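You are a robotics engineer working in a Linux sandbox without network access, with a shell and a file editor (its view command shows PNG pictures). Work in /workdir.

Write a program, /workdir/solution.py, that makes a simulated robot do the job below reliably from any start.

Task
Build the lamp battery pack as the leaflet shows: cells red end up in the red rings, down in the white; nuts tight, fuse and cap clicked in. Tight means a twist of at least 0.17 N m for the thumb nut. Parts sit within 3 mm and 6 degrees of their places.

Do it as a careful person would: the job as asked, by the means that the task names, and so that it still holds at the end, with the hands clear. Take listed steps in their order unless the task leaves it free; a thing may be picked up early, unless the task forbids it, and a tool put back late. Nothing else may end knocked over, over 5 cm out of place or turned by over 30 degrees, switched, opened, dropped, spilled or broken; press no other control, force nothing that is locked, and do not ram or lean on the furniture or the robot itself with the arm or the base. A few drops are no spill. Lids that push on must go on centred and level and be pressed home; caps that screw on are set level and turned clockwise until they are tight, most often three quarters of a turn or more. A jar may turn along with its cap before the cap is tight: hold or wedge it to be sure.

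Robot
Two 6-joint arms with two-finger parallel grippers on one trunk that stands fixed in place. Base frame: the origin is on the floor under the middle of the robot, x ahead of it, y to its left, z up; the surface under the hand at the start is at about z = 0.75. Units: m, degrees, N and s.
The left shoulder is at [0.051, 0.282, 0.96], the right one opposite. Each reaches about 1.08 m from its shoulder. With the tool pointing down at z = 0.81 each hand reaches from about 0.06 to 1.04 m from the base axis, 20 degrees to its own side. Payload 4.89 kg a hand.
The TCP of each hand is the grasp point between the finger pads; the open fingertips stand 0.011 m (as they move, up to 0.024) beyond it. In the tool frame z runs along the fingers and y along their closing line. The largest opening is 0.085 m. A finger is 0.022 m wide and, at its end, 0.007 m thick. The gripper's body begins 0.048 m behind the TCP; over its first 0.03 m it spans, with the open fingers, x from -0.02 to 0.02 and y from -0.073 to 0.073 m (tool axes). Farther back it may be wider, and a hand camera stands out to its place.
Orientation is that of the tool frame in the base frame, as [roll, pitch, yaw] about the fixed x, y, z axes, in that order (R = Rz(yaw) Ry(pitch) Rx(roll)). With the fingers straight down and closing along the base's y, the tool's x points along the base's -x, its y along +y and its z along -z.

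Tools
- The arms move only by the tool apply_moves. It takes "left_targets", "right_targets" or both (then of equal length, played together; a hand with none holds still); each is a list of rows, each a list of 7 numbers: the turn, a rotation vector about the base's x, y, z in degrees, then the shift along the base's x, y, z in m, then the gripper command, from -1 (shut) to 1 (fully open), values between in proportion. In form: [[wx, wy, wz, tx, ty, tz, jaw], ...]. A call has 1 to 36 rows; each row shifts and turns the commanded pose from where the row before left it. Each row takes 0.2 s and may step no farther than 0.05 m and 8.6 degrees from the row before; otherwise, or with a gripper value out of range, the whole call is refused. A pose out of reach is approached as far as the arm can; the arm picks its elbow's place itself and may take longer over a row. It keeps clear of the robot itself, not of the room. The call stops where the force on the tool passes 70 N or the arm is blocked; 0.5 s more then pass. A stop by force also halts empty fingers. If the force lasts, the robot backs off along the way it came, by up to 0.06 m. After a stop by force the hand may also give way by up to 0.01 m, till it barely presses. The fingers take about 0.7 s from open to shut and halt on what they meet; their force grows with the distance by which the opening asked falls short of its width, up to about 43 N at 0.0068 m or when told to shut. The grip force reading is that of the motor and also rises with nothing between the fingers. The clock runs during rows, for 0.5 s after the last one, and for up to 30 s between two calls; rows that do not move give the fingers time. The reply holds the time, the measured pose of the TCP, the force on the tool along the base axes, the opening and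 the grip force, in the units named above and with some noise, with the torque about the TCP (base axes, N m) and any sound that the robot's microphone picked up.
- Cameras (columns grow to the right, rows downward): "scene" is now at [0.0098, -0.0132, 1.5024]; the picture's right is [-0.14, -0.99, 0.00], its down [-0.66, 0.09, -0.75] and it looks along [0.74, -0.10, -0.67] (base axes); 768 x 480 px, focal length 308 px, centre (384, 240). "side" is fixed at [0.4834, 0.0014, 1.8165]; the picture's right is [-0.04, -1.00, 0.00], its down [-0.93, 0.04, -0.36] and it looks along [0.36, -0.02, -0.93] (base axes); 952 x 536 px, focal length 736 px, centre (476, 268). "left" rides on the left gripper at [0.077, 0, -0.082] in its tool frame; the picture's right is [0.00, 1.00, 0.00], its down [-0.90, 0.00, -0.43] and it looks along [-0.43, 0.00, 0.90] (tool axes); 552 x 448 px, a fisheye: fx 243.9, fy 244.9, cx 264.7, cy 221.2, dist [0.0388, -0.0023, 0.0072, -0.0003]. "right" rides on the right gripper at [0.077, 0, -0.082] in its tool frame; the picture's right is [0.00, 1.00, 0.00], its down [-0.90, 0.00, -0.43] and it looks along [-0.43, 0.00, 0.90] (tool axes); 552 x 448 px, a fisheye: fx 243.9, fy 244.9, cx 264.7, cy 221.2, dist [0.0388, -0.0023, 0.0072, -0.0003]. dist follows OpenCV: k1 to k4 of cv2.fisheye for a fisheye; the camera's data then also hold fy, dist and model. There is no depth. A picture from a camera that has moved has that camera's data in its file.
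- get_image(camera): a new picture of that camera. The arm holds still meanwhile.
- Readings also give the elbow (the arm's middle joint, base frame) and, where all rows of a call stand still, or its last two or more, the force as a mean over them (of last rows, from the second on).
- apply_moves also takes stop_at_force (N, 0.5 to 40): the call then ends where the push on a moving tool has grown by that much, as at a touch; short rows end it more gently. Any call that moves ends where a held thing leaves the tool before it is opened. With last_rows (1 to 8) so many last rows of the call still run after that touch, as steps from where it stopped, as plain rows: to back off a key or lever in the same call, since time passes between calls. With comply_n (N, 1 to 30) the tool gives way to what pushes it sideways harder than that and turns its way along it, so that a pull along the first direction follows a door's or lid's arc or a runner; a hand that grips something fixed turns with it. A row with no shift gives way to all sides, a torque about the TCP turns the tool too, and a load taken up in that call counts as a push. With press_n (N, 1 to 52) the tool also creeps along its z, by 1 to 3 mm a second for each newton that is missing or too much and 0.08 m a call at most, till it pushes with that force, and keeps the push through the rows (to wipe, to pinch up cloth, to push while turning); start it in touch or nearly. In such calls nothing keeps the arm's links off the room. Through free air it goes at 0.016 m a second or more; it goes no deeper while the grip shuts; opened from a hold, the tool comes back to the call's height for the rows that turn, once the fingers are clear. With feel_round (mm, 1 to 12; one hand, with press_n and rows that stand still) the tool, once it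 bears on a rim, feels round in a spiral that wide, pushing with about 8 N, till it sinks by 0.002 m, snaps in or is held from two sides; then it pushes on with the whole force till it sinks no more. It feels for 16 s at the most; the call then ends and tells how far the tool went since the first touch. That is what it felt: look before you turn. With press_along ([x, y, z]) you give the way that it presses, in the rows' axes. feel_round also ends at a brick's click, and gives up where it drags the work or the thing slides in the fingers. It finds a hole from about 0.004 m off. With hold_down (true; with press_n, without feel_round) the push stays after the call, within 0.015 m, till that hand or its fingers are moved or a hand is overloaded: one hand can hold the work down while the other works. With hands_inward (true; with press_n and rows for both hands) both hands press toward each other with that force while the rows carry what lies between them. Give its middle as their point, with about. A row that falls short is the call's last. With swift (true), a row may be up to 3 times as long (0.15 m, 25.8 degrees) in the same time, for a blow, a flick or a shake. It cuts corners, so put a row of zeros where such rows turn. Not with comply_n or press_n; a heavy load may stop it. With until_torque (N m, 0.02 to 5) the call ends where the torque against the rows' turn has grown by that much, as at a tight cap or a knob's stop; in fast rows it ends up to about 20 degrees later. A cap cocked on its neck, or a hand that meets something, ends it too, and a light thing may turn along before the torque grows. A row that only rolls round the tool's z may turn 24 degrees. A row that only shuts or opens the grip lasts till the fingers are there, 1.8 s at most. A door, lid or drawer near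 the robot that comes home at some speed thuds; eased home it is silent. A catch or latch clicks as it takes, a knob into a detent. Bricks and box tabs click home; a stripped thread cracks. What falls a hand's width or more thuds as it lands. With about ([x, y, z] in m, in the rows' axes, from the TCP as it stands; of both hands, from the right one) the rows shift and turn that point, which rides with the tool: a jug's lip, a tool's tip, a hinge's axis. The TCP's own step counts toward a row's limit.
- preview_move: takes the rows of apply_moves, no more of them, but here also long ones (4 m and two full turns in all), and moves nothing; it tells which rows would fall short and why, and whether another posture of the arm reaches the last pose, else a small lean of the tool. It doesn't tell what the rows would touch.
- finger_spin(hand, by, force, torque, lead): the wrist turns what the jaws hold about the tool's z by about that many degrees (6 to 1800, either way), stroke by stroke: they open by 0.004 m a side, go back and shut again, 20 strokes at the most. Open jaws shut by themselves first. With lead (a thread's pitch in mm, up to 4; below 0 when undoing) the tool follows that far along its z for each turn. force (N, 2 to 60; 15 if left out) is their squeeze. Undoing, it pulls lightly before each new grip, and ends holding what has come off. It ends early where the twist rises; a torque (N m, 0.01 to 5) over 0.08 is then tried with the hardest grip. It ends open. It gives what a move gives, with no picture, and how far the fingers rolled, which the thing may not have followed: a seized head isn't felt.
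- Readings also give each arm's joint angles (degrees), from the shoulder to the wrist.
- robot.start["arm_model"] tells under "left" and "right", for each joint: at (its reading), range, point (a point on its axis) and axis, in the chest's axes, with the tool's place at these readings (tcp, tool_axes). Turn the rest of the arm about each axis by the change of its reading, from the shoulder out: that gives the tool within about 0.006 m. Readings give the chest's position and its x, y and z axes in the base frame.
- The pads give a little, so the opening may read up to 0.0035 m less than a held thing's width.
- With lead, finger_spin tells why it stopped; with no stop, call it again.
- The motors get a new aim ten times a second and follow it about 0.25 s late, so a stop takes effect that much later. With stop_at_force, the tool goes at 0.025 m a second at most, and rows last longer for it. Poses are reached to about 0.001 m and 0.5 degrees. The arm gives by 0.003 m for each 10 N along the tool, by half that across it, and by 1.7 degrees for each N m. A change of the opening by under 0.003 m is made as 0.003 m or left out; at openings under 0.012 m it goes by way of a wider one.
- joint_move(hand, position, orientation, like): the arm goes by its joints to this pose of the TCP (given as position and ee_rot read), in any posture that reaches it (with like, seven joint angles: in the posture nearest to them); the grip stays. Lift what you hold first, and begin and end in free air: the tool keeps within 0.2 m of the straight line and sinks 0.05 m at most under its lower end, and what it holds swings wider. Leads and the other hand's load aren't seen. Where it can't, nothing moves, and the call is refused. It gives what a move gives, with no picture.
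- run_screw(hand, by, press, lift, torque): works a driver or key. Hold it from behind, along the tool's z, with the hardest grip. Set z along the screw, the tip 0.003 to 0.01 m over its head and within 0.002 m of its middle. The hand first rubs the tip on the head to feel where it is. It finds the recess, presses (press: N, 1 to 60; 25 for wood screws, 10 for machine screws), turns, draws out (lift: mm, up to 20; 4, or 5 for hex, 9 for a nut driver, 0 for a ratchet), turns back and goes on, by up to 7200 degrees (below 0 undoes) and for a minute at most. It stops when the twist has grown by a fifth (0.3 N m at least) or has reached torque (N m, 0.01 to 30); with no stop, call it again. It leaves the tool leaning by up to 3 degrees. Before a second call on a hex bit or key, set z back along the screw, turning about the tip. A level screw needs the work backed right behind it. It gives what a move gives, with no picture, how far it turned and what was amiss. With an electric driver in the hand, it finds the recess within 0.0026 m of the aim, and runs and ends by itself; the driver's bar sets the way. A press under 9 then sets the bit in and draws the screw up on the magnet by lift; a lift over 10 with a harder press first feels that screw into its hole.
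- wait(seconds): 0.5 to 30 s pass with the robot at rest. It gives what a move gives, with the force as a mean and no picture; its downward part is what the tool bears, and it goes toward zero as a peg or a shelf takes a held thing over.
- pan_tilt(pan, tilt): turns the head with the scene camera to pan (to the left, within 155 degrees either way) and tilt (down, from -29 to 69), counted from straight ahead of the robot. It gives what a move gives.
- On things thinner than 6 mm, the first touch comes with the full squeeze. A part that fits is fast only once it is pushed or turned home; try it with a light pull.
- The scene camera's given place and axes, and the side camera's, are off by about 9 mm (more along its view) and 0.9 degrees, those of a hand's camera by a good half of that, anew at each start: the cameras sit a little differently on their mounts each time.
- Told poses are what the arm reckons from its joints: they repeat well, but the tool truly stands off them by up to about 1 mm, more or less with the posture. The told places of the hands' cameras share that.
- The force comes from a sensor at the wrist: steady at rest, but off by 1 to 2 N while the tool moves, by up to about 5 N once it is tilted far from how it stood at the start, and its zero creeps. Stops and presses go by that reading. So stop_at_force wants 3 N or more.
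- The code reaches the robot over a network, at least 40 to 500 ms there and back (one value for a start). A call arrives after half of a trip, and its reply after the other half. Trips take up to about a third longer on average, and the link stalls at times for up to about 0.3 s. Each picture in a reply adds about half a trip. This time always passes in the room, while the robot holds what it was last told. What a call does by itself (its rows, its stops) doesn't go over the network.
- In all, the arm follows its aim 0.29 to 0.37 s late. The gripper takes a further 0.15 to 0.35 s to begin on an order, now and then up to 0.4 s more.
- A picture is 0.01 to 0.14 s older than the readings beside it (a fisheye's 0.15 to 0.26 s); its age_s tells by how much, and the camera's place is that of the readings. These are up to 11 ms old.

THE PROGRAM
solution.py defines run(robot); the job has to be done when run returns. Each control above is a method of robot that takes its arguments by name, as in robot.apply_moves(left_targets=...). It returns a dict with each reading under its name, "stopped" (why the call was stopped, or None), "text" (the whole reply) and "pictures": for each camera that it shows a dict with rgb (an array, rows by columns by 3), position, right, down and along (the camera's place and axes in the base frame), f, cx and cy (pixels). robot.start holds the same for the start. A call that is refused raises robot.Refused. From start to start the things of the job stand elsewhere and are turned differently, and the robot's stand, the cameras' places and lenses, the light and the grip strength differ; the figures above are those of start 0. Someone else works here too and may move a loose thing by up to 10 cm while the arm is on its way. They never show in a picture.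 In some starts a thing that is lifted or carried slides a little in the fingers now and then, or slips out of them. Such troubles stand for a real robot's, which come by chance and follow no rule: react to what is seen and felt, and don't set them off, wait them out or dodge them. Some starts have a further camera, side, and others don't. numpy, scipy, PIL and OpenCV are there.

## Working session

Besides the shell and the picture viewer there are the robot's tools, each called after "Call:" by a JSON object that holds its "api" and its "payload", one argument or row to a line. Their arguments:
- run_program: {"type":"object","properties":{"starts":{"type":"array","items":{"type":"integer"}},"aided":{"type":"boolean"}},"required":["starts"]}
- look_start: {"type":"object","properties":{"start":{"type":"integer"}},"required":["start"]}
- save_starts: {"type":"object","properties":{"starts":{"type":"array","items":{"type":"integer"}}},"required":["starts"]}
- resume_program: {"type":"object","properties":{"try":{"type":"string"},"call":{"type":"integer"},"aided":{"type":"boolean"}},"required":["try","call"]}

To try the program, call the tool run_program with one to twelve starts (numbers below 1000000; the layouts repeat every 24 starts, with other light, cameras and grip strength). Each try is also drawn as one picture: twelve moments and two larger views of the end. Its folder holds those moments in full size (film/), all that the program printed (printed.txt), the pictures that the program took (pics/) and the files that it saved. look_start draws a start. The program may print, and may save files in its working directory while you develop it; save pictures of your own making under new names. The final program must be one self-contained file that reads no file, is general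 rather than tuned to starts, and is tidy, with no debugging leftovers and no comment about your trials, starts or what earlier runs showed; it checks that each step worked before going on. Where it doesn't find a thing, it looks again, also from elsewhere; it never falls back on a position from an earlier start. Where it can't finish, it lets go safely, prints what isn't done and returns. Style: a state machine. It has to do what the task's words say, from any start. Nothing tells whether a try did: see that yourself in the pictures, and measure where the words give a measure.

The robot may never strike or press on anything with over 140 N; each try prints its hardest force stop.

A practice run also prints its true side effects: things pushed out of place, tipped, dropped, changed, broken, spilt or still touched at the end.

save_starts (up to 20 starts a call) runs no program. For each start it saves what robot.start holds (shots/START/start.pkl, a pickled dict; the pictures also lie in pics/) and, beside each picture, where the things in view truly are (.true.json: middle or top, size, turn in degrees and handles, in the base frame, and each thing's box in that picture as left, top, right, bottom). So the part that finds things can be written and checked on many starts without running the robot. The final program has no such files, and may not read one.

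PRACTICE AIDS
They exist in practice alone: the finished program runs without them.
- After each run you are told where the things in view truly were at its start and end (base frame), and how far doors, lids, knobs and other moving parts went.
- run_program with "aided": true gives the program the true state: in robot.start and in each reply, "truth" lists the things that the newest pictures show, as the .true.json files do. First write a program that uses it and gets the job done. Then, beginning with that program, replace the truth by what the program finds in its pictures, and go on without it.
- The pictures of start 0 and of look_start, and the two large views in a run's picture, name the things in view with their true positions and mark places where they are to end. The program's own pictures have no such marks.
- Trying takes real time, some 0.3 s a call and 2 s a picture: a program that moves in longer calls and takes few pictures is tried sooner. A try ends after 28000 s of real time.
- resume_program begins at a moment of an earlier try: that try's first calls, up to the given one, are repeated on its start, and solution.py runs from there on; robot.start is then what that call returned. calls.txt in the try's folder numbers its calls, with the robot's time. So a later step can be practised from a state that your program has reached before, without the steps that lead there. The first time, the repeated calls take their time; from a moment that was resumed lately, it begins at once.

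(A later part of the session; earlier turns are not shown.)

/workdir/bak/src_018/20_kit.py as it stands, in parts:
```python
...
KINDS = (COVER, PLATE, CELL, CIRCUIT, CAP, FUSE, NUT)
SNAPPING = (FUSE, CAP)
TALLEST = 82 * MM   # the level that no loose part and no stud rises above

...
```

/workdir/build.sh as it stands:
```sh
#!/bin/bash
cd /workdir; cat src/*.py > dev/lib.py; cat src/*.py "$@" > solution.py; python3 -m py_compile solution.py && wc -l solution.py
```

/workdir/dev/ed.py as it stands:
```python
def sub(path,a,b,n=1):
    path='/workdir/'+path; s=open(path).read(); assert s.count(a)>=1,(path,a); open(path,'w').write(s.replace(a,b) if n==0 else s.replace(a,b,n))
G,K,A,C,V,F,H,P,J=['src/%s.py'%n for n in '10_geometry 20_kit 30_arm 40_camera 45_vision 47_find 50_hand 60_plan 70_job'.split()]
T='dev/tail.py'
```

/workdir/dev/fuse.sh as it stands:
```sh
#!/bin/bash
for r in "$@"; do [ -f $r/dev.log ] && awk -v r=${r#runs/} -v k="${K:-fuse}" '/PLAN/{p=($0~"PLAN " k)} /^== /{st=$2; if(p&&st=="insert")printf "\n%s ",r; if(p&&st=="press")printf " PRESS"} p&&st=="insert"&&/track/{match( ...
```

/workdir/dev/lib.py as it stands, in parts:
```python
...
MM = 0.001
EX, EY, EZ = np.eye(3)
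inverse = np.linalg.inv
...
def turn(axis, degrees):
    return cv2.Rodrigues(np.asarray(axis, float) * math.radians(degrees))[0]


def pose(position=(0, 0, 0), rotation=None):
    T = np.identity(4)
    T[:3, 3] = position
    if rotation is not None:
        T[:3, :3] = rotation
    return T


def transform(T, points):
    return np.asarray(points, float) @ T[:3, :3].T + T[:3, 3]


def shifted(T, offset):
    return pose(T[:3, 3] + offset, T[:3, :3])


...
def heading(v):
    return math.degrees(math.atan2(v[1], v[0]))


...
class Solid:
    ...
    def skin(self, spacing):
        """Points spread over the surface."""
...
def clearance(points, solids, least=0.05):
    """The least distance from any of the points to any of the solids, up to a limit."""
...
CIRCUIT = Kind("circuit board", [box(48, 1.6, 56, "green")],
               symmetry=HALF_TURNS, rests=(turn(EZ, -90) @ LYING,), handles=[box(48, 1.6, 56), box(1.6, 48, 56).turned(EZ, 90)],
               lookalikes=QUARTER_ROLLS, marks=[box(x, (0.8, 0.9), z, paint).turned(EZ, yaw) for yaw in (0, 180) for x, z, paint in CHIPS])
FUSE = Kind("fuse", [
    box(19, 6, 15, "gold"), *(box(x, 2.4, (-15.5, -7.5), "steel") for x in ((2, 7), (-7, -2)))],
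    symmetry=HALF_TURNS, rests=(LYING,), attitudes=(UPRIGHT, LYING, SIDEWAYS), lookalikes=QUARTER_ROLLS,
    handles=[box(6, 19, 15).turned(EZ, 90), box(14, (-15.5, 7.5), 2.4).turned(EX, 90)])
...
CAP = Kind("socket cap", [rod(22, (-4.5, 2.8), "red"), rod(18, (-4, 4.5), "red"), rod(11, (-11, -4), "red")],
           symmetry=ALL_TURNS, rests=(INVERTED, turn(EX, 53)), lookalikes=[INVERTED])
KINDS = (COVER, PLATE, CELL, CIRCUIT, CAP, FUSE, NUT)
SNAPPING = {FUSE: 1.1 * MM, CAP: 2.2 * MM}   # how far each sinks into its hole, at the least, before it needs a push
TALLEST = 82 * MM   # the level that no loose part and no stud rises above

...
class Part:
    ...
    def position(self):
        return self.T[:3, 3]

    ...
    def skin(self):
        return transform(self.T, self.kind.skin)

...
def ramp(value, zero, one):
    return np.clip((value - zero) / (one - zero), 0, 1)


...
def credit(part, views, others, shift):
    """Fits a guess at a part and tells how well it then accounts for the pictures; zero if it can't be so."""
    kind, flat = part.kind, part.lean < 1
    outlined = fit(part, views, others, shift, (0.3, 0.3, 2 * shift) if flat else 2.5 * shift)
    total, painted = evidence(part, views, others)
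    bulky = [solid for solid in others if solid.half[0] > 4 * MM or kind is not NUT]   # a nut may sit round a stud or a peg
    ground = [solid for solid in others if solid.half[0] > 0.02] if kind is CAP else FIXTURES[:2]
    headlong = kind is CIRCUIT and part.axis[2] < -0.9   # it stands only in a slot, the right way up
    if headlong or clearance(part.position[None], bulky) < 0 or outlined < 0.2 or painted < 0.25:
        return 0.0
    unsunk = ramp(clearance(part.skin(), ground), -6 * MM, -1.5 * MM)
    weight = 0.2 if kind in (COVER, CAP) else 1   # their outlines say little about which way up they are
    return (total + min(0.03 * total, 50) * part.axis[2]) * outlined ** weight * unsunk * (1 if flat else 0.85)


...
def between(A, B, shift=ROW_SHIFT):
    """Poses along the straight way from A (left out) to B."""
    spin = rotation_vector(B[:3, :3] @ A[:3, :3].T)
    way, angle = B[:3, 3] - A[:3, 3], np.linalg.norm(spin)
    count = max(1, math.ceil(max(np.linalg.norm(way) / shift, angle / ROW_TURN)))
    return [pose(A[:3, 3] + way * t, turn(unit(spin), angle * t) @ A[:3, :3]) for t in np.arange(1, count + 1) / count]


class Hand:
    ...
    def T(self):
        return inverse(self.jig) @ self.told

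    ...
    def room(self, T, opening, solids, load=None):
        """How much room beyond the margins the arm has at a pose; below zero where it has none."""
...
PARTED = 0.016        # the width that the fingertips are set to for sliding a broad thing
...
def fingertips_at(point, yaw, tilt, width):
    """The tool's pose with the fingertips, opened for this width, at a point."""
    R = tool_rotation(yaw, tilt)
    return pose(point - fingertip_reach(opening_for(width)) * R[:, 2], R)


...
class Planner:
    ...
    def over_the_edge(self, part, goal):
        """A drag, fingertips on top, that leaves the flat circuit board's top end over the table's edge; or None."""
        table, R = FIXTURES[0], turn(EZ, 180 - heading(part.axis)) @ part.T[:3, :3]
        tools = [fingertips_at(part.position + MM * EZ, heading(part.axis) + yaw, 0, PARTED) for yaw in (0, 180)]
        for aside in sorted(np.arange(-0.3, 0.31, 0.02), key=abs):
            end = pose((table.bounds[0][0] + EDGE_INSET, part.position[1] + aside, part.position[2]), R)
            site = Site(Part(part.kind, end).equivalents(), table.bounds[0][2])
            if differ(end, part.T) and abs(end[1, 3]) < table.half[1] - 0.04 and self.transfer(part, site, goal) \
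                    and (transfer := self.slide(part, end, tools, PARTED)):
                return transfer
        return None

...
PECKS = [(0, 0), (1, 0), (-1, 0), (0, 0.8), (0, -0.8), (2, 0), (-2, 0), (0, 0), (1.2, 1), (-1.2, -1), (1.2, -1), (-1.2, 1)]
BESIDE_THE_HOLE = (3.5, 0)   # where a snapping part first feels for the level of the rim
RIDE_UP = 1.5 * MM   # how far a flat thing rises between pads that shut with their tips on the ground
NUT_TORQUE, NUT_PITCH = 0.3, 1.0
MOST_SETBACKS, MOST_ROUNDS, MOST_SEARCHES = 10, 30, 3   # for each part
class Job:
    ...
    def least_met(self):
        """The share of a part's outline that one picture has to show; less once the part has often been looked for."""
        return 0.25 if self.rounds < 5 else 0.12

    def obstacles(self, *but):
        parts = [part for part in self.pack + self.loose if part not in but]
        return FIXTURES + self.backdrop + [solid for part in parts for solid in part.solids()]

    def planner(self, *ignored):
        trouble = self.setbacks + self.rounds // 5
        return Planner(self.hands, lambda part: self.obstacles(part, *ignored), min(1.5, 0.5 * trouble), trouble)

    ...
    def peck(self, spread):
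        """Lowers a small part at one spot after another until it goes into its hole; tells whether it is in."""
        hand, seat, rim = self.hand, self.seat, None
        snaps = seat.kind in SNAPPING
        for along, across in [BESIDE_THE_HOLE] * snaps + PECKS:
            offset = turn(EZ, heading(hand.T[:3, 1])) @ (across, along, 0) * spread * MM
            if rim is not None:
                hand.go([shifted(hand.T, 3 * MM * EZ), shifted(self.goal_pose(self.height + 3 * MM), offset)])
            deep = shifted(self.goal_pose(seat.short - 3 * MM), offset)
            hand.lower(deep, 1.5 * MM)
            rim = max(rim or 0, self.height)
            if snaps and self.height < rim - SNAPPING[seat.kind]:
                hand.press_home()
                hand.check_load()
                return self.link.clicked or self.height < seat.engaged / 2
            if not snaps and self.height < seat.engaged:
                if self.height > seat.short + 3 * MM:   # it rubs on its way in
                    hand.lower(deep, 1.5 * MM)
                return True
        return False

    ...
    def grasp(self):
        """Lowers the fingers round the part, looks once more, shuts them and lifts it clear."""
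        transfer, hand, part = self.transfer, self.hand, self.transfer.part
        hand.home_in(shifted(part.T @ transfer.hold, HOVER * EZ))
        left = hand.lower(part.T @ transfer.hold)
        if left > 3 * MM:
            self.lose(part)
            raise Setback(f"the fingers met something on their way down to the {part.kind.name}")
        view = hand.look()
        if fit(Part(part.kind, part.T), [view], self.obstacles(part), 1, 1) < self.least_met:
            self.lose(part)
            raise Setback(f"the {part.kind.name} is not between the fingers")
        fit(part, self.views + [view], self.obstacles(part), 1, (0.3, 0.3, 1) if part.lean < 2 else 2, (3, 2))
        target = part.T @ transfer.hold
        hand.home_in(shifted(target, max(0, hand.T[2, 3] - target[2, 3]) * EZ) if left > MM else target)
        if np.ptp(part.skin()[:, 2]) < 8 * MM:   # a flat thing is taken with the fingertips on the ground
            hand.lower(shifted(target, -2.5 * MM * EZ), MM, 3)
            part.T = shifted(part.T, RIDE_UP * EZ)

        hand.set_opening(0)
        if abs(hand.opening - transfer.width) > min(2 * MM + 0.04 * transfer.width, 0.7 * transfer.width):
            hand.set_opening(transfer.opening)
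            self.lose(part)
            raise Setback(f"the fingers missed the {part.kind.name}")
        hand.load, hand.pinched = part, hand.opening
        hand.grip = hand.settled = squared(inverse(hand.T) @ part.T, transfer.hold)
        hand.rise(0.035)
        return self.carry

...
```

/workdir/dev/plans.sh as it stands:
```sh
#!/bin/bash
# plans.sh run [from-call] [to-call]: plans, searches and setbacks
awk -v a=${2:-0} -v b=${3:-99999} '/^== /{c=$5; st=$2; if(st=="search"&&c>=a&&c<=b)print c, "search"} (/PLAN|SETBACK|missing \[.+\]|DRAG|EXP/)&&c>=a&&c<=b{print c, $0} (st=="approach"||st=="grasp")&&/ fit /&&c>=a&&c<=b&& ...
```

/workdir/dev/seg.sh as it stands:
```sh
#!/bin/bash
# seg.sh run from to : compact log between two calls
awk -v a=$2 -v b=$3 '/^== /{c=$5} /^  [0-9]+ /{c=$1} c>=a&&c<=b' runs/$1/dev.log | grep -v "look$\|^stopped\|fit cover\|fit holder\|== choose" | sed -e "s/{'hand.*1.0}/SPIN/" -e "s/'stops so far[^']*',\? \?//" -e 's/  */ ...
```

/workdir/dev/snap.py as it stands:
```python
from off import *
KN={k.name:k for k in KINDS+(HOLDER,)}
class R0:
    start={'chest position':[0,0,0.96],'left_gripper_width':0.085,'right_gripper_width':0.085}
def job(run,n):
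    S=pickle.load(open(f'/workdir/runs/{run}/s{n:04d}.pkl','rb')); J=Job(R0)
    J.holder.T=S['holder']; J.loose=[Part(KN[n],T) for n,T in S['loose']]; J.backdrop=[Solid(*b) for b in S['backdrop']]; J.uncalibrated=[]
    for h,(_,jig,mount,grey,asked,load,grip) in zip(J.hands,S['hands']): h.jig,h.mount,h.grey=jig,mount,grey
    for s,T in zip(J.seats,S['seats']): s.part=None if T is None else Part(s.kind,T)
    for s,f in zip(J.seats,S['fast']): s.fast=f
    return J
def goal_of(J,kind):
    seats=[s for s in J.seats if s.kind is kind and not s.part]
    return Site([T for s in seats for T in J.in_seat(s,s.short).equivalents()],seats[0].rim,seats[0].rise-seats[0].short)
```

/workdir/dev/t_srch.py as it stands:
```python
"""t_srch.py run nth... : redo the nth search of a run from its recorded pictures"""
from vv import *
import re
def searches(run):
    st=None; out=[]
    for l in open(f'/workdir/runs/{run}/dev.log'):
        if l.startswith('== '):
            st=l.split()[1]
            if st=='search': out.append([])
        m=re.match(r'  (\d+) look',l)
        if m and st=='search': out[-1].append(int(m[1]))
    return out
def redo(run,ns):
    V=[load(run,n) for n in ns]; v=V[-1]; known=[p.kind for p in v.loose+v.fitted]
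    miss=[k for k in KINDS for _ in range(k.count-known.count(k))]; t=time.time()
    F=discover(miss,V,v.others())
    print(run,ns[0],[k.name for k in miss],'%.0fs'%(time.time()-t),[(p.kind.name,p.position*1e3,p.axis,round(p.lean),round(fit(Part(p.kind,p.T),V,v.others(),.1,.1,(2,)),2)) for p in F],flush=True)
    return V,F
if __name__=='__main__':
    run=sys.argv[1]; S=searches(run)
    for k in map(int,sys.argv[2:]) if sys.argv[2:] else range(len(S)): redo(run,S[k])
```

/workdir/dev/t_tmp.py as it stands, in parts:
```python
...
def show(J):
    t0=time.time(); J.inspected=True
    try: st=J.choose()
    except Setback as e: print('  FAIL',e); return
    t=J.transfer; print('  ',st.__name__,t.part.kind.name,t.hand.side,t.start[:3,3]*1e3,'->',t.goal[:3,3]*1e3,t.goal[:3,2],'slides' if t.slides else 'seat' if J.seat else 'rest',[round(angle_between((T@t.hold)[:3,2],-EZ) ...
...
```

View /tmp/vv.png

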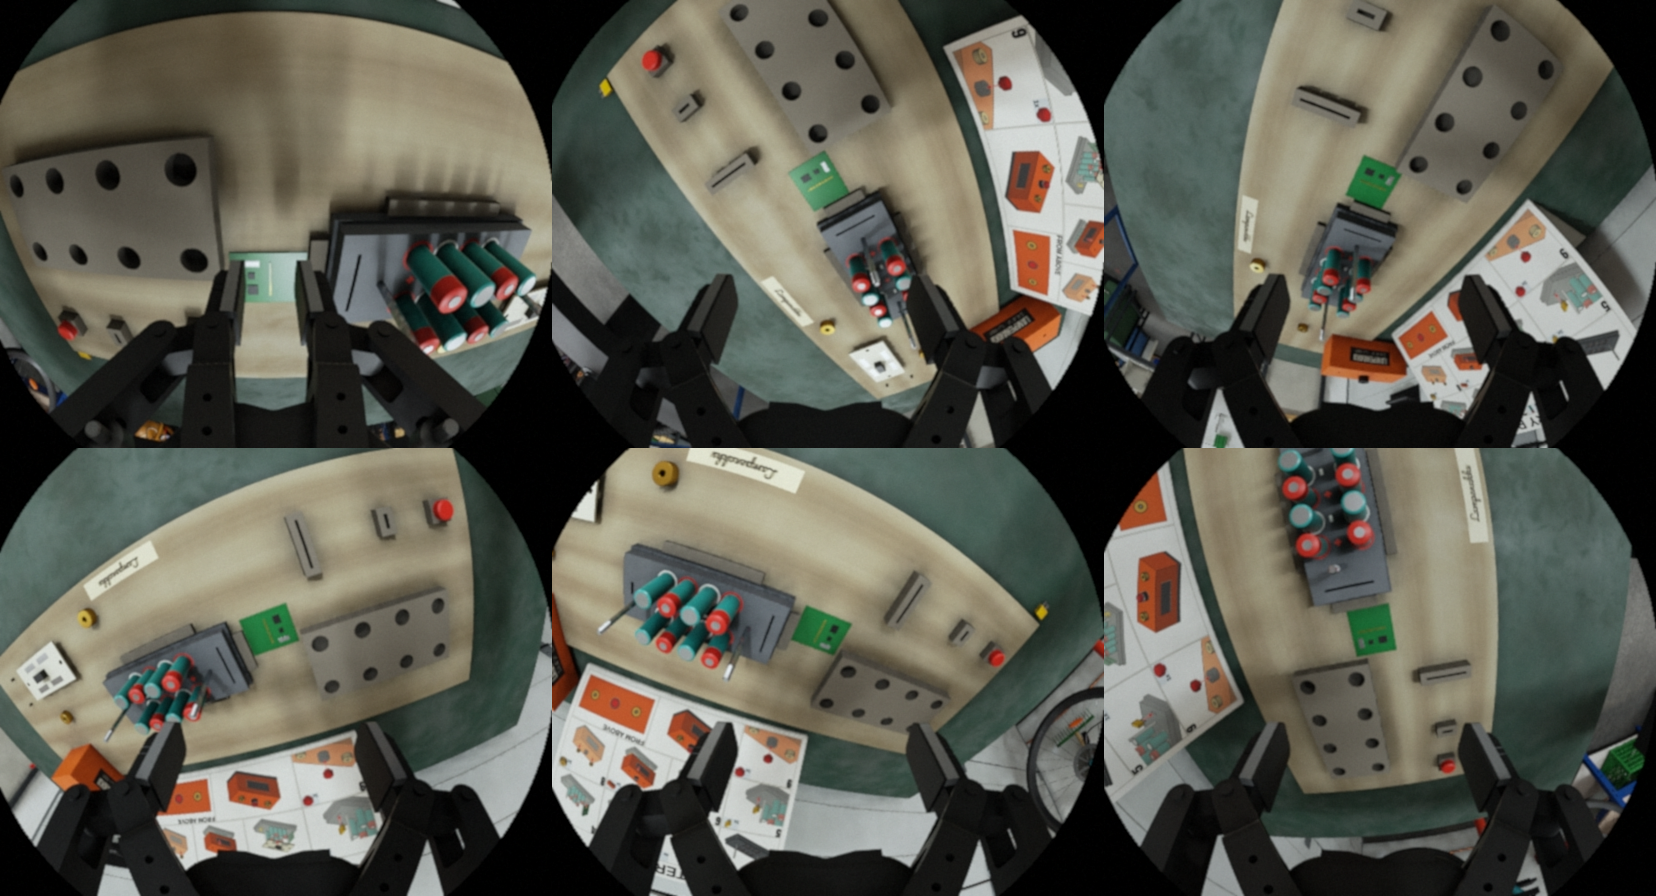

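```bash
cd /workdir/dev && python3 - <<'E'
from ed import *
sub(F,'clearance(part.position[None], bulky) < 0 or','clearance(part.position[None], bulky) < -1.5 * MM or')
sub(J,'''        """The share of a part's outline that one picture has to show; less once the part has often been looked for."""
        return 0.25 if self.rounds < 5 else 0.12''','''        """The share of a part's outline that one picture has to show. Glare may spoil a picture, so it falls with each try."""
        return 0.25 * ramp(self.rounds, 9, 2)''')
E
cd .. && ./build.sh dev/tail.py; echo /workdir/runs/017_start8/s0261.pkl > dev/resume.txt
```

```text
2073 solution.py
```

Call:
{"api": "resume_program", "payload": {
  "try": "017_start8",
  "call": 261,
  "aided": true
}}

```text
start 8: the program ran to its end; ended at 1137 s after 187 calls; force stops 0; side effects: none; picture: runs/022_start8/film.png
truly, at the start (base frame, m): battery cell middle [0.939, 0.146, 0.794], turned 88.0 degrees; battery cell middle [0.915, 0.225, 0.798], turned -90.0 degrees; battery cell middle [0.979, 0.254, 0.794], turned 66.0 degrees; battery cell middle [0.915, 0.325, 0.798], turned -90.0 degrees; battery cell middle [0.825, 0.176, 0.794], turned -164.0 degrees; battery cell middle [0.855, 0.225, 0.798], turned -90.0 degrees; battery cell middle [0.827, 0.312, 0.794], turned -47.0 degrees; battery cell middle [0.855, 0.275, 0.798], turned -90.0 degrees; circuit board middle [0.75, 0.191, 0.794], turned -90.0 degrees; contact plate middle [0.75, -0.23, 0.779], turned -90.0 degrees; pack cover middle [1.004, -0.304, 0.81], turned -178.0 degrees; plug fuse middle [0.655, 0.394, 0.753], turned 158.0 degrees; thumb nut middle [0.72, -0.08, 0.768], turned -20.0 degrees; thumb nut middle [0.837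, -0.262, 0.768], turned 33.0 degrees; socket cap middle [0.75, 0.35, 0.777], turned -90.0 degrees; cell holder middle [0.84, -0.01, 0.814], turned -90.0 degrees
truly, at the end (base frame, m): battery cell middle [0.819, -0.022, 0.8], turned 88.0 degrees; battery cell middle [0.819, -0.046, 0.8], turned 180.0 degrees; battery cell middle [0.861, -0.022, 0.8], turned 21.0 degrees; battery cell middle [0.861, -0.046, 0.8], turned 180.0 degrees; battery cell middle [0.819, 0.026, 0.8], turned -119.0 degrees; battery cell middle [0.819, 0.002, 0.8], turned -179.0 degrees; battery cell middle [0.86, 0.026, 0.8], turned -77.0 degrees; battery cell middle [0.861, 0.002, 0.8], turned 180.0 degrees; circuit board middle [0.651, 0.13, 0.751], turned -161.0 degrees; contact plate middle [0.75, -0.23, 0.779], turned -90.0 degrees; pack cover middle [1.004, -0.304, 0.81], turned -178.0 degrees; plug fuse middle [0.655, 0.394, 0.753], turned 158.0 degrees; thumb nut middle [0.72, -0.08, 0.768], turned -20.0 degrees; thumb nut middle [0.837, -0.262, 0.768], turned 33.0 degrees; socket cap middle [0.75, 0.35, 0.777], turned -90.0 degrees
Setback in choose: no way to fit a circuit board
Setback in choose: no way to fit a circuit board
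Setback in choose: no way to fit a circuit board
Setback in choose: no way to fit a circuit board
Setback in choose: no way to fit a circuit board
Setback in choose: no way to fit a circuit board
Setback in choose: no way to fit a circuit board
Setback in choose: no way to fit a circuit board
Setback in choose: no way to fit a circuit board
Setback in choose: no way to fit a circuit board
Not done: circuit board, fuse, contact plate, cover, thumb nut, thumb nut, socket cap
```

```bash
cd /workdir && dev/plans.sh 022_start8 | cut -c1-130; dev/fuse.sh runs/022_start8; K=socket dev/fuse.sh runs/022_start8; echo /workdir/runs/018_start24/s0390.pkl > dev/resume.txt
```

```text
261 PLAN circuit board left [-13 136 -25] -> [-211 136 -25] DRAG cost 0 tilts [0, 0] camera 0 hold [38 -23 -0]
266 search
277 PLAN circuit board left [-13 136 -25] -> [-211 136 -25] DRAG cost 0 tilts [0, 0] camera 0 hold [38 -23 -0]
282 search
293 PLAN circuit board left [-13 136 -26. ] -> [-211 136 -26. ] DRAG cost 0 tilts [0, 0] camera 0 hold [38 -23 -0]
298 search
309 PLAN circuit board left [-13 136 -25] -> [-211 136 -25] DRAG cost 0 tilts [0, 0] camera 0 hold [38 -23 -0]
314 search
325 PLAN circuit board left [-13 136 -26. ] -> [-211 136 -26. ] DRAG cost 0 tilts [0, 0] camera 0 hold [38 -23 -0]
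336 search
347 !! SETBACK no way to fit a circuit board
347 search
357 !! SETBACK no way to fit a circuit board
357 search
367 !! SETBACK no way to fit a circuit board
367 search
377 !! SETBACK no way to fit a circuit board
377 search
387 !! SETBACK no way to fit a circuit board
387 search
397 !! SETBACK no way to fit a circuit board
397 search
407 !! SETBACK no way to fit a circuit board
407 search
417 !! SETBACK no way to fit a circuit board
417 search
427 !! SETBACK no way to fit a circuit board
427 search
437 !! SETBACK no way to fit a circuit board
437 search
```

```bash
cd /workdir && W=150 dev/seg.sh 022_start8 330 337 | head -14; cd dev;  export OMP_NUM_THREADS=1 OPENBLAS_NUM_THREADS=1; cat > t_tmp.py <<'E'
from snap import *
J=job('022_start8',347); p=[p for p in J.loose if p.kind is CIRCUIT][0]
print(p.position*1e3,p.axis,p.lean,p.skin()[:,0].max()*1e3,clearance(p.skin()+MM*EZ,J.obstacles(p))*1e3)
pl=J.planner(); goal=goal_of(J,CIRCUIT)
R=turn(EZ,180-heading(p.axis))@p.T[:3,:3]; end=pose((-0.428,p.position[1],p.position[2]),R)
path=[shifted(T,MM*EZ) for T in [p.T]+between(p.T,end,8*MM)]
print([round(clearance(transform(T,CIRCUIT.skin),J.obstacles(p))*1e3,1) for T in path[:6]])
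for yaw in (0,180):
    hold=inverse(p.T)@fingertips_at(p.position+MM*EZ,heading(p.axis)+yaw,0,PARTED)
    for h in J.hands: print(yaw,h.side,[round(h.room(T@hold,0.026,J.obstacles(p))*1e3,1) for T in path[::4]])
E
python3 t_tmp.py
```

```text
 fit circuit board met 0.66 [-13.7 136.6 -25.2] mv [-0.1 0.3 -0. ] [-0.1 0.1 0.2] err [-0.7 0.6 -0.2] tt 90 yaw 0.0
 fit circuit board met 0.68 [-14. 137.4 -26.5] mv [-0.4 1.1 -0.5] [-0.9 0.7 0.5] err [-1. 1.4 -1.5] tt 90 yaw 0.0
 fit circuit board met 0.60 [-13.8 137.2 -26.9] mv [0.3 -0.2 -0.4] [-0.3 0. 0.1] err [-0.8 1.2 -1.9] tt 90 yaw 0.0
 fit circuit board met 0.00 [-13.7 136.6 -25.2] mv [0. 0. 0.] [0. 0. 0.] err [-0.7 0.6 -0.2] tt 90 yaw 0.0
== slide
 331 r2 [24.8 137.3 42.8] F [0.3 -1. 0.8] w26.5 
 332 r26 {sf: 3} [24.1 137. -1.4] F [0.4 -0.2 1.9] w26.5 [TOUCH 26]
 333 r36 {pn: 4} [-46.5 137. -1.5] F [4.9 -1.1 5.1] w26.8 
 334 r36 {pn: 4} [-119.5 135.9 -1.2] F [3. -0.2 4.1] w26.5 
 335 r27 {pn: 4} [-173.5 135.6 -1.6] F [3. -0.6 4. ] w26.5 
 336 r6 [-173.3 135.5 38. ] F [-0.2 -0.4 0.5] w26.5 
== search
 337 r12 [-198.9 146.8 130. ] F [0.3 0.6 0.5] w26.5 Traceback (most recent call last):
  File "/workdir/dev/t_tmp.py", line 2, in <module>
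    J=job('022_start8',347); p=[p for p in J.loose if p.kind is CIRCUIT][0]
                               ~~~~~~~~~~~~~~~~~~~~~~~~~~~~~~~~~~~~~~~~~^^^
IndexError: list index out of range
```

```bash
cd /workdir/dev;  export OMP_NUM_THREADS=1 OPENBLAS_NUM_THREADS=1; cat > t_tmp.py <<'E'
from snap import *
from t_srch import *
run='022_start8'; S=[s for s in searches(run) if s and s[0]>336][0]; V,F=redo(run,S); p=F[0]
J=job(run,347); J.loose.append(p); pickle.dump(p.T,open('/tmp/p.pkl','wb'))
print(p.position*1e3,p.axis,p.lean,p.skin()[:,0].max()*1e3,clearance(p.skin()+MM*EZ,J.obstacles(p))*1e3)
pl=J.planner(); goal=goal_of(J,CIRCUIT)
R=turn(EZ,180-heading(p.axis))@p.T[:3,:3]; end=pose((-0.428,p.position[1],p.position[2]),R)
path=[shifted(T,MM*EZ) for T in [p.T]+between(p.T,end,8*MM)]
print([round(clearance(transform(T,CIRCUIT.skin),J.obstacles(p))*1e3,1) for T in path[:6]])
for yaw in (0,180):
    hold=inverse(p.T)@fingertips_at(p.position+MM*EZ,heading(p.axis)+yaw,0,PARTED)
    for h in J.hands: print(yaw,h.side,[round(float(h.room(T@hold,0.026,J.obstacles(p)))*1e3,1) for T in path[::4]])
E
python3 t_tmp.py
```

```text
022_start8 339 ['circuit board'] 7s [('circuit board', array([-190.57,  137.63,  -37.02]), array([-0.,  1.,  0.]), 0, np.float64(0.9))]
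[-190.57  137.63  -37.02] [-0.  1.  0.] 0.17574962912671424 -166.46673818088598 1.072291445820963
[np.float64(1.1), np.float64(1.1), np.float64(1.1), np.float64(1.1), np.float64(1.1), np.float64(1.1)]
0 left [-0.9, 2.6, 2.6, 2.6, 2.6, 2.6, -1000.0, 2.6]
0 right [-0.9, 2.6, 2.6, 2.6, 2.6, 2.6, 2.6, 2.6]
180 left [-0.9, 2.6, 2.6, 2.6, 2.6, 2.6, 2.6, 2.6]
180 right [-0.9, 2.6, 2.6, 2.6, 2.6, 2.6, 2.6, 2.6]
```

```bash
cd /workdir/dev && python3 - <<'E'
from ed import *
sub(P,'''        tools = [fingertips_at(part.position + MM * EZ, heading(part.axis) + yaw, 0, PARTED) for yaw in (0, 180)]
''','''        tools = [fingertips_at(part.position + (-ahead * MM, 0, MM), heading(part.axis) + yaw, 0, PARTED)
                 for ahead in (0, 4, 8) for yaw in (0, 180, 90, 270)]
''')
E
cd .. && ./build.sh dev/tail.py; ls runs/022_start8/s033*; echo /workdir/runs/022_start8/s0336.pkl > dev/resume.txt
```

```text
2074 solution.py
runs/022_start8/s0336.pkl
```

Call:
{"api": "resume_program", "payload": {
  "try": "022_start8",
  "call": 75,
  "aided": true
}}

```text
start 8: the program crashed; ended at 223 s after 0 calls; force stops 0; side effects: lp cell1 is still touched; picture: runs/023_start8/film.png
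truly, at the start (base frame, m): battery cell middle [0.939, 0.146, 0.794], turned 88.0 degrees; battery cell middle [0.915, 0.225, 0.798], turned -90.0 degrees; battery cell middle [0.979, 0.254, 0.794], turned 66.0 degrees; battery cell middle [0.915, 0.325, 0.798], turned -90.0 degrees; battery cell middle [0.825, 0.176, 0.794], turned -164.0 degrees; battery cell middle [0.855, 0.225, 0.798], turned -90.0 degrees; battery cell middle [0.827, 0.312, 0.794], turned -47.0 degrees; battery cell middle [0.855, 0.275, 0.798], turned -90.0 degrees; circuit board middle [0.75, 0.191, 0.794], turned -90.0 degrees; contact plate middle [0.75, -0.23, 0.779], turned -90.0 degrees; pack cover middle [1.004, -0.304, 0.81], turned -178.0 degrees; plug fuse middle [0.655, 0.394, 0.753], turned 158.0 degrees; thumb nut middle [0.72, -0.08, 0.768], turned -20.0 degrees; thumb nut middle [0.837, -0.262, 0.768], turned 33.0 degrees; socket cap middle [0.75, 0.35, 0.777], turned -90.0 degrees; cell holder middle [0.84, -0.01, 0.814], turned -90.0 degrees
truly, at the end (base frame, m): battery cell middle [0.939, 0.145, 0.83], turned 88.0 degrees; battery cell middle [0.915, 0.225, 0.798], turned -90.0 degrees; battery cell middle [0.979, 0.254, 0.794], turned 66.0 degrees; battery cell middle [0.915, 0.325, 0.798], turned -90.0 degrees; battery cell middle [0.825, 0.176, 0.794], turned -164.0 degrees; battery cell middle [0.855, 0.225, 0.798], turned -90.0 degrees; battery cell middle [0.827, 0.312, 0.794], turned -47.0 degrees; battery cell middle [0.855, 0.275, 0.798], turned -90.0 degrees; circuit board middle [0.75, 0.191, 0.794], turned -90.0 degrees; contact plate middle [0.75, -0.23, 0.779], turned -90.0 degrees; pack cover middle [1.004, -0.304, 0.81], turned -178.0 degrees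; plug fuse middle [0.655, 0.394, 0.753], turned 158.0 degrees; thumb nut middle [0.72, -0.08, 0.768], turned -20.0 degrees; thumb nut middle [0.837, -0.262, 0.768], turned 33.0 degrees; socket cap middle [0.75, 0.35, 0.777], turned -90.0 degrees; battery project board middle [0.84, -0.01, 0.765], turned -90.0 degrees
Traceback (most recent call last):
  File "solution.py", line 2065, in run
    _D.rng=np.random.default_rng(int(np.sum(robot.start['pictures']['left']['rgb'],dtype=np.int64)))
                                            ~~~~~~~~~~~~~~~~~~~~~~~^^^^^^^^
KeyError: 'left'
```

```bash
cd /workdir/dev && python3 - <<'E'
from ed import *
sub(T,"int(np.sum(robot.start['pictures']['left']['rgb'],dtype=np.int64))","int(sum(np.sum(p['rgb'],dtype=np.int64) for p in robot.start['pictures'].values()))")
E
cd .. && ./build.sh dev/tail.py; sed -n 334,338p runs/022_start8/calls.txt | cut -c1-100
```

```text
2074 solution.py
334 776.6 s apply_moves
335 782.7 s apply_moves
336 784.7 s apply_moves
337 787.8 s apply_moves
338 791.6 s apply_moves
```

Call:
{"api": "resume_program", "payload": {
  "try": "022_start8",
  "call": 336,
  "aided": true
}}

```text
start 8: the program ran to its end; ended at 2539 s after 573 calls; force stops 0; side effects: lp bung on the floor; picture: runs/024_start8/film.png
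truly, at the start (base frame, m): battery cell middle [0.939, 0.146, 0.794], turned 88.0 degrees; battery cell middle [0.915, 0.225, 0.798], turned -90.0 degrees; battery cell middle [0.979, 0.254, 0.794], turned 66.0 degrees; battery cell middle [0.915, 0.325, 0.798], turned -90.0 degrees; battery cell middle [0.825, 0.176, 0.794], turned -164.0 degrees; battery cell middle [0.855, 0.225, 0.798], turned -90.0 degrees; battery cell middle [0.827, 0.312, 0.794], turned -47.0 degrees; battery cell middle [0.855, 0.275, 0.798], turned -90.0 degrees; circuit board middle [0.75, 0.191, 0.794], turned -90.0 degrees; contact plate middle [0.75, -0.23, 0.779], turned -90.0 degrees; pack cover middle [1.004, -0.304, 0.81], turned -178.0 degrees; plug fuse middle [0.655, 0.394, 0.753], turned 158.0 degrees; thumb nut middle [0.72, -0.08, 0.768], turned -20.0 degrees; thumb nut middle [0.837, -0.262, 0.768], turned 33.0 degrees; socket cap middle [0.75, 0.35, 0.777], turned -90.0 degrees; cell holder middle [0.84, -0.01, 0.814], turned -90.0 degrees
truly, at the end (base frame, m): battery cell middle [0.82, -0.023, 0.8], turned 88.0 degrees; battery cell middle [0.82, -0.047, 0.8], turned 180.0 degrees; battery cell middle [0.863, -0.024, 0.8], turned 21.0 degrees; battery cell middle [0.862, -0.048, 0.8], turned 180.0 degrees; battery cell middle [0.821, 0.025, 0.8], turned -119.0 degrees; battery cell middle [0.821, 0.001, 0.8], turned -180.0 degrees; battery cell middle [0.862, 0.025, 0.8], turned -77.0 degrees; battery cell middle [0.862, 0.001, 0.8], turned 180.0 degrees; circuit board middle [0.842, 0.068, 0.796], turned 90.0 degrees; contact plate middle [0.841, -0.012, 0.84], turned -90.0 degrees; pack cover middle [0.842, -0.011, 0.822], turned -90.0 degrees; plug fuse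 middle [0.842, -0.091, 0.792], turned -90.0 degrees; thumb nut middle [0.842, 0.049, 0.86], turned -14.0 degrees; thumb nut middle [0.842, -0.071, 0.86], turned 38.0 degrees; socket cap middle [-0.019, 0.874, 0.011], turned 122.0 degrees
Setback in insert: the socket cap does not go into its seat
Setback in choose: no way to fit a socket cap
Setback in choose: no way to fit a socket cap
Setback in choose: no way to fit a socket cap
Setback in choose: no way to fit a socket cap
Setback in choose: no way to fit a socket cap
Setback in choose: no way to fit a socket cap
Setback in choose: no way to fit a socket cap
Setback in choose: no way to fit a socket cap
Setback in choose: no way to fit a socket cap
Setback in choose: no way to fit a socket cap
Not done: socket cap
```

```bash
cd /workdir && dev/plans.sh 024_start8 | cut -c1-130; dev/fuse.sh runs/024_start8; K=socket dev/fuse.sh runs/024_start8; echo /workdir/runs/018_start24/s0390.pkl > dev/resume.txt
```

```text
336 search
336 missing [circuit board]
381 PLAN circuit board left [-189 139 -37] -> [-428. 139 -37] DRAG cost 0 tilts [0, 0] camera 90 hold [0 -24 -0]
395 search
406 PLAN circuit board left [-428 139 -37] -> [0 80 11] seat cost 5 tilts [45, 45] camera 90 hold [-0. -8 27]
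429 PLAN fuse left [-183. 403 -34] -> [-240. 6 -35. ] rest cost 9 tilts [0, 0] camera -90 hold [-0. -22 0. ]
433 search
444 PLAN fuse left [-197 454 -35] -> [-240. 6 -35. ] rest cost 9 tilts [0, 0] camera -90 hold [-0. -22 0. ]
463 PLAN fuse right [-240 6 -35. ] -> [1 -79 7] seat cost 6 tilts [60, 30] camera -89 hold [-0. -19 19]
513 search
523 PLAN contact plate right [-89 -220 -13. ] -> [-0 -0 47] seat cost 0 tilts [0, 0] camera -90 hold [0. 3. 25]
545 PLAN cover right [164 -294 13] -> [-0 -0 25] seat cost 1 tilts [15, 15] camera -90 hold [-0. -3 67]
567 PLAN thumb nut left [-119 -70 -19] -> [-0 59 78] seat cost 2 tilts [0, 0] camera 165 hold [0. 0. 19]
602 PLAN thumb nut right [-2 -252 -19] -> [-0 -60 78] seat cost 2 tilts [0, 0] camera -165 hold [0. 0. 19]
646 PLAN socket cap left [-92 359 -6] -> [-1. -0 86] seat cost 5 tilts [8, 8] camera 165 hold [4 0. 21]
658 !! SETBACK the socket cap does not go into its seat
760 PLAN socket cap left [-93 359 -6] -> [1 -0 87] seat cost 5 tilts [7, 8] camera 165 hold [6 0. 21]
764 search
764 missing [socket cap]
775 search
775 missing [socket cap]
818 !! SETBACK no way to fit a socket cap
818 search
828 !! SETBACK no way to fit a socket cap
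828 search
838 !! SETBACK no way to fit a socket cap
838 search
848 !! SETBACK no way to fit a socket cap
848 search
858 !! SETBACK no way to fit a socket cap
858 search
868 !! SETBACK no way to fit a socket cap
868 search
878 !! SETBACK no way to fit a socket cap
878 search
888 !! SETBACK no way to fit a socket cap
888 search
898 !! SETBACK no way to fit a socket cap
898 search
908 !! SETBACK no way to fit a socket cap

024_start8 [-0.4 2.2 -1.2] T7.2 T7.2 T7.0 T7.2 T7.2 T7.1 T7.2 T5.6 p2.8 p-3.7*

024_start8 [-1.1 1.1 2.1] T4.1 T4.2 T4.3 T4.4 T4.7 T4.3 T4.2 T4.3 T4.6 T4.3 T5.0 T6.6 T8.6[-0.9 0.8 2.3] T4.6 T4.7 T4.8 T5.4 T4.9 T4.9 T4.9 T5.4 T5.1 T4.6 T4.9 T4.7 T5.1[-0.9 0.8 2.8] T4.2 T4.2 T4.0 T4.3 T4.1 T4.3 T4.0 T4.4 T4.1 T4.1 T5.4 T9.9 T9.8
```

```bash
cd /workdir && W=150 dev/seg.sh 024_start8 463 484 | grep -v "^==" | head -32; echo ...; W=130 dev/seg.sh 024_start8 748 765 | head -40
```

```text
 463 r5 [-240. 5.6 17. ] F [1. -0.2 0.3] w28.9 
 PLAN fuse right [-240.1 6.2 -35. ] -> [1.4 -79.7 7.5] seat cost 6.8 tilts [60, 30] camera -89 hold [-0. -19.9 19.5]
 464 r36 [-444.5 506.7 291.1] F [0.9 -0.1 1. ] w28.9 
 465 r4 [-444.4 506.5 291.1] F [0.9 -0.2 0.9] w28.9 
 466 r36 [-240.6 25.3 40. ] F [-2.1 1. -2.4] w28.9 
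 467 r2 [-240.7 25.4 40.3] F [-2.3 0.9 -2.1] w28.9 
 469 r18 [-239.2 25.9 30. ] F [-1.9 1. -2.1] w28.9 
 fit fuse met 0.78 [-240.2 7.9 -34.7] mv [-0.1 1.7 0.3] [0.1 -0.1 -0.4] err [-0.2 -0.1 0.3] tt 90 yaw -90.0
 fit fuse met 0.79 [-240.1 7.8 -34.5] mv [-0.1 1.6 0.5] [3.4 -2.3 0.6] err [-0.1 -0.2 0.3] tt 90 yaw -90.0
 fit fuse met 0.74 [-240. 7.7 -34.7] mv [0.1 -0.1 -0.2] [-0.2 -0.3 0.1] err [0.1 -0.3 0.1] tt 90 yaw -90.0
 fit fuse met 0.65 [-240.4 7.8 -35.1] mv [-0.3 -0.1 -0.4] [0. 0.1 -0.8] err [-0.5 -0.2 -0.1] tt 90 yaw -90.0
 471 r2 [-240.1 26.9 30.2] F [-1.6 0.6 -2. ] w28.9 
 472 r12 {sf: 5} [-240.1 26.7 -14. ] F [-1.7 1.1 -2.1] w28.9 
 fit fuse met 0.89 [-240.5 8.4 -36.1] mv [-0.4 0.5 -1.4] [0.4 0.2 0.4] err [-0.5 0.4 -1.1] tt 90 yaw -90.0
 fit fuse met 0.68 [-240.5 8.4 -34.2] mv [-0.3 0.5 0.5] [0.1 -0. -0.2] err [-0.5 0.4 0.8] tt 90 yaw -90.0
 474 r2 [-240.2 28. -14.8] F [-1.9 1.1 -2. ] w28.9 
 475 r2 {sf: 3} [-240.2 27.8 -15.9] F [-2.1 0.7 -2. ] w28.9 
 476 r1 [-240.2 27.9 -15.7] F [-1.5 0.7 -1.4] w18.7 
 477 r6 [-240.3 28.2 18.7] F [-2.1 0.6 -2.7] w18.7 
 track fuse met 0.82 [-240.7 8.2 -1.7] mv [-0.1 -0.5 -3.4] [0.3 0. 0. ] err [0.3 0.2 -0.8] tt 90 yaw -47.0
 479 r34 [1.2 -99.4 52.8] F [0.6 0.5 1.5] w18.7 
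 track fuse met 0.55 [0.9 -79.2 31.7] mv [-0. 0. -0.8] [-0.1 0.1 -0. ] err [-0.1 1.7 -1.3] tt 1 yaw -90.0
 481 r2 [-0.4 -100.1 53.7] F [0.6 0.6 1.2] w18.7 h25.3 
 482 r3 {sf: 5} [-0.5 -100.1 41.8] F [0.2 0.5 1.6] w18.7 h13.4 
 track fuse met 0.45 [-0.4 -79.8 20.8] mv [0. -0. -0.9] [-0. -0. -0.] err [-0.4 2.2 -1.2] tt 1 yaw -91.0
 484 r2 [-0.4 -100.9 40.7] F [-0.1 0.6 1.8] w18.7 h12.3 
...
 748 r9 {sf: 5} [4.2 -5.2 116.6] F [1.1 -0.8 1. ] w22.1 h9.9 [TOUCH 4]
 749 r3 [8.7 -0.5 119.7] F [0.7 0. 0.9] w22.1 h13.0 
 750 r11 {sf: 5} [9.1 -0.5 116.5] F [1.2 -0.4 1. ] w22.1 h9.8 [TOUCH 6]
 751 r4 [9. -0.6 137.3] F [1.1 -0.7 0.4] w22.1 h30.6 
!! SETBACK the socket cap does not go into its seat
== recover
 752 r3 [9.1 -0.6 137.2] F [1. -0.9 0.5] w22.1 
== stow
 753 r5 [9. -0.8 168. ] F [1.1 -0.6 0. ] w22.1 
== carry
 track socket cap met 0.95 [4.3 0.1 146.9] mv [-0. -0.1 -0.8] [-0.1 -0.1 -0. ] err [-0.5 1. 1.7] tt 2 yaw -104.0
 755 r30 [-87.4 360.2 35.3] F [0.7 -1. 0.9] w22.1 
== set_down
 track socket cap met 0.77 [-93. 359.6 15.5] mv [-0.7 -0.2 0.4] [0. -0.6 0. ] err [-4.8 -0.4 2.2] tt 2 yaw -89.0
 757 r2 [-87.5 360.3 22.9] F [0.9 -0.6 1.1] w22.1 
 758 r12 {sf: 3.5} [-87.3 360.4 20.6] F [0.7 -0.8 1.3] w22.1 [TOUCH 5]
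== release
 759 r1 [-87.3 360.4 20.6] F [1.4 -0.9 0.5] w31.7 [heard: thud]
 760 r5 [-87.4 360.3 50. ] F [0.8 -0.9 0. ] w31.7 [heard: thud]
 PLAN socket cap left [-93.1 359.8 -6.2] -> [1.5 -0.9 87.2] seat cost 5.6 tilts [7, 8] camera 165 hold [6.2 0. 21.3]
== approach
 761 r17 [-87. 360.2 71. ] F [0.9 -0.5 0.7] w31.7 
 763 r18 [-87.1 361.8 60.3] F [1.5 -1.1 0.8] w31.7 
 fit socket cap met 0.00 [-93.1 359.8 -6.2] mv [0. 0. 0.] [0. 0. 0.] err [766.1 -524.1 767.5] tt 90 yaw 122.0
 fit socket cap met 0.00 [-93.1 359.8 -6.2] mv [0. 0. 0.] [0. 0. 0.] err [766.1 -524.1 767.5] tt 90 yaw 122.0
 fit socket cap met 0.00 [-93.1 359.8 -6.2] mv [0. 0. 0.] [0. 0. 0.] err [766.1 -524.1 767.5] tt 90 yaw 122.0
== search
 765 r11 [-107.9 363.8 129.4] F [1. -1.1 1.1] w31.7 
```

```bash
cd /workdir/dev && python3 - <<'E'
from ed import *
sub(K,'SNAPPING = {FUSE: 1.1 * MM, CAP: 2.2 * MM}   # how far each sinks into its hole, at the least, before it needs a push\n','SNAPPING = (FUSE, CAP)\n')
sub(J,'''            part.T = shifted(part.T, RIDE_UP * EZ)
''','')
sub(J,'''RIDE_UP = 1.5 * MM   # how far a flat thing rises between pads that shut with their tips on the ground
''','')
sub(J,'''BESIDE_THE_HOLE = (3.5, 0)   # where a snapping part first feels for the level of the rim
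''','''BESIDE_THE_SLOT = (3.5, 0)   # where the fuse first feels for the level of the rim
SNAP_HEIGHT, SNAP_SINK = 5.3 * MM, 1.35 * MM   # a snapping part is in its hole this near home, or this far below the rim
''')
sub(J,'[BESIDE_THE_HOLE] * snaps + PECKS','[BESIDE_THE_SLOT] * (seat.kind is FUSE) + PECKS')
sub(J,'self.height < rim - SNAPPING[seat.kind]:','self.height < max(SNAP_HEIGHT, rim - SNAP_SINK):')
E
cd .. && ./build.sh dev/tail.py; echo /workdir/runs/018_start24/s0390.pkl > dev/resume.txt
```

```text
2073 solution.py
```

Call:
{"api": "resume_program", "payload": {
  "try": "018_start24",
  "call": 390,
  "aided": true
}}

```text
start 24: the program ran to its end; ended at 1878 s after 130 calls; force stops 0; side effects: none; picture: runs/025_start24/film.png
truly, at the start (base frame, m): battery cell middle [0.901, -0.186, 0.794], turned 45.0 degrees; battery cell middle [0.915, 0.175, 0.798], turned -90.0 degrees; battery cell middle [0.984, 0.229, 0.794], turned 121.0 degrees; battery cell middle [0.915, 0.275, 0.798], turned -90.0 degrees; battery cell middle [0.871, 0.08, 0.794], turned -113.0 degrees; battery cell middle [0.855, 0.175, 0.798], turned -90.0 degrees; battery cell middle [0.871, 0.345, 0.794], turned 72.0 degrees; battery cell middle [0.855, 0.225, 0.798], turned -90.0 degrees; circuit board middle [0.75, 0.141, 0.794], turned -90.0 degrees; contact plate middle [0.75, -0.28, 0.779], turned -90.0 degrees; pack cover middle [0.907, -0.382, 0.81], turned -127.0 degrees; plug fuse middle [0.741, 0.189, 0.765], turned -23.0 degrees; thumb nut middle [0.758, -0.097, 0.768], turned 17.0 degrees; thumb nut middle [0.783, -0.479, 0.763], turned 180.0 degrees; socket cap middle [0.75, 0.3, 0.777], turned -90.0 degrees; battery project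 board middle [0.84, -0.06, 0.765], turned -90.0 degrees
truly, at the end (base frame, m): battery cell middle [0.861, -0.072, 0.8], turned 60.0 degrees; battery cell middle [0.818, -0.095, 0.8], turned -170.0 degrees; battery cell middle [0.819, -0.071, 0.8], turned 92.0 degrees; battery cell middle [0.86, -0.095, 0.8], turned 180.0 degrees; battery cell middle [0.819, -0.023, 0.8], turned -68.0 degrees; battery cell middle [0.819, -0.047, 0.8], turned -168.0 degrees; battery cell middle [0.861, -0.023, 0.8], turned 27.0 degrees; battery cell middle [0.86, -0.047, 0.8], turned 179.0 degrees; circuit board middle [0.84, 0.021, 0.796], turned -90.0 degrees; contact plate middle [0.839, -0.059, 0.84], turned -90.0 degrees; pack cover middle [0.839, -0.059, 0.822], turned -91.0 degrees; plug fuse middle [0.839, -0.139, 0.792], turned -90.0 degrees; thumb nut middle [0.839, -0.119, 0.86], turned 7.0 degrees; thumb nut middle [0.84, 0.001, 0.86], turned -159.0 degrees; socket cap middle [0.839, -0.059, 0.872], turned -120.0 degrees
Setback in tighten: the thumb nut does not get tight
The pack is complete.
```

```bash
cd /workdir && dev/plans.sh 025_start24 | cut -c1-130; K=socket dev/fuse.sh runs/025_start24; echo /workdir/runs/018_start31/s0585.pkl > dev/resume.txt
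```

```text
390 PLAN thumb nut right [-32 -195 -20] -> [-0 60 78. ] seat cost 2 tilts [0, 0] camera -165 hold [0. 0. 19]
409 !! SETBACK the thumb nut does not get tight
426 PLAN thumb nut right [0 60 71] -> [-240. 99 -26] rest cost 8 tilts [60, 30] camera -75 hold [16 0. -16]
443 PLAN thumb nut left [-239 99 -26] -> [0 60 77] seat cost 3 tilts [60, 30] camera 165 hold [-11 0. 16]
450 PLAN thumb nut left [-234 99 -26] -> [0 60 77] seat cost 3 tilts [60, 30] camera 165 hold [-11 0. 16]
494 PLAN socket cap left [-90 359 -7] -> [-0 1 86] seat cost 6 tilts [8, 7] camera 150 hold [6 0. 21]

025_start24 [-0.3 -1. 1.4] T2.6 p1.7*
```

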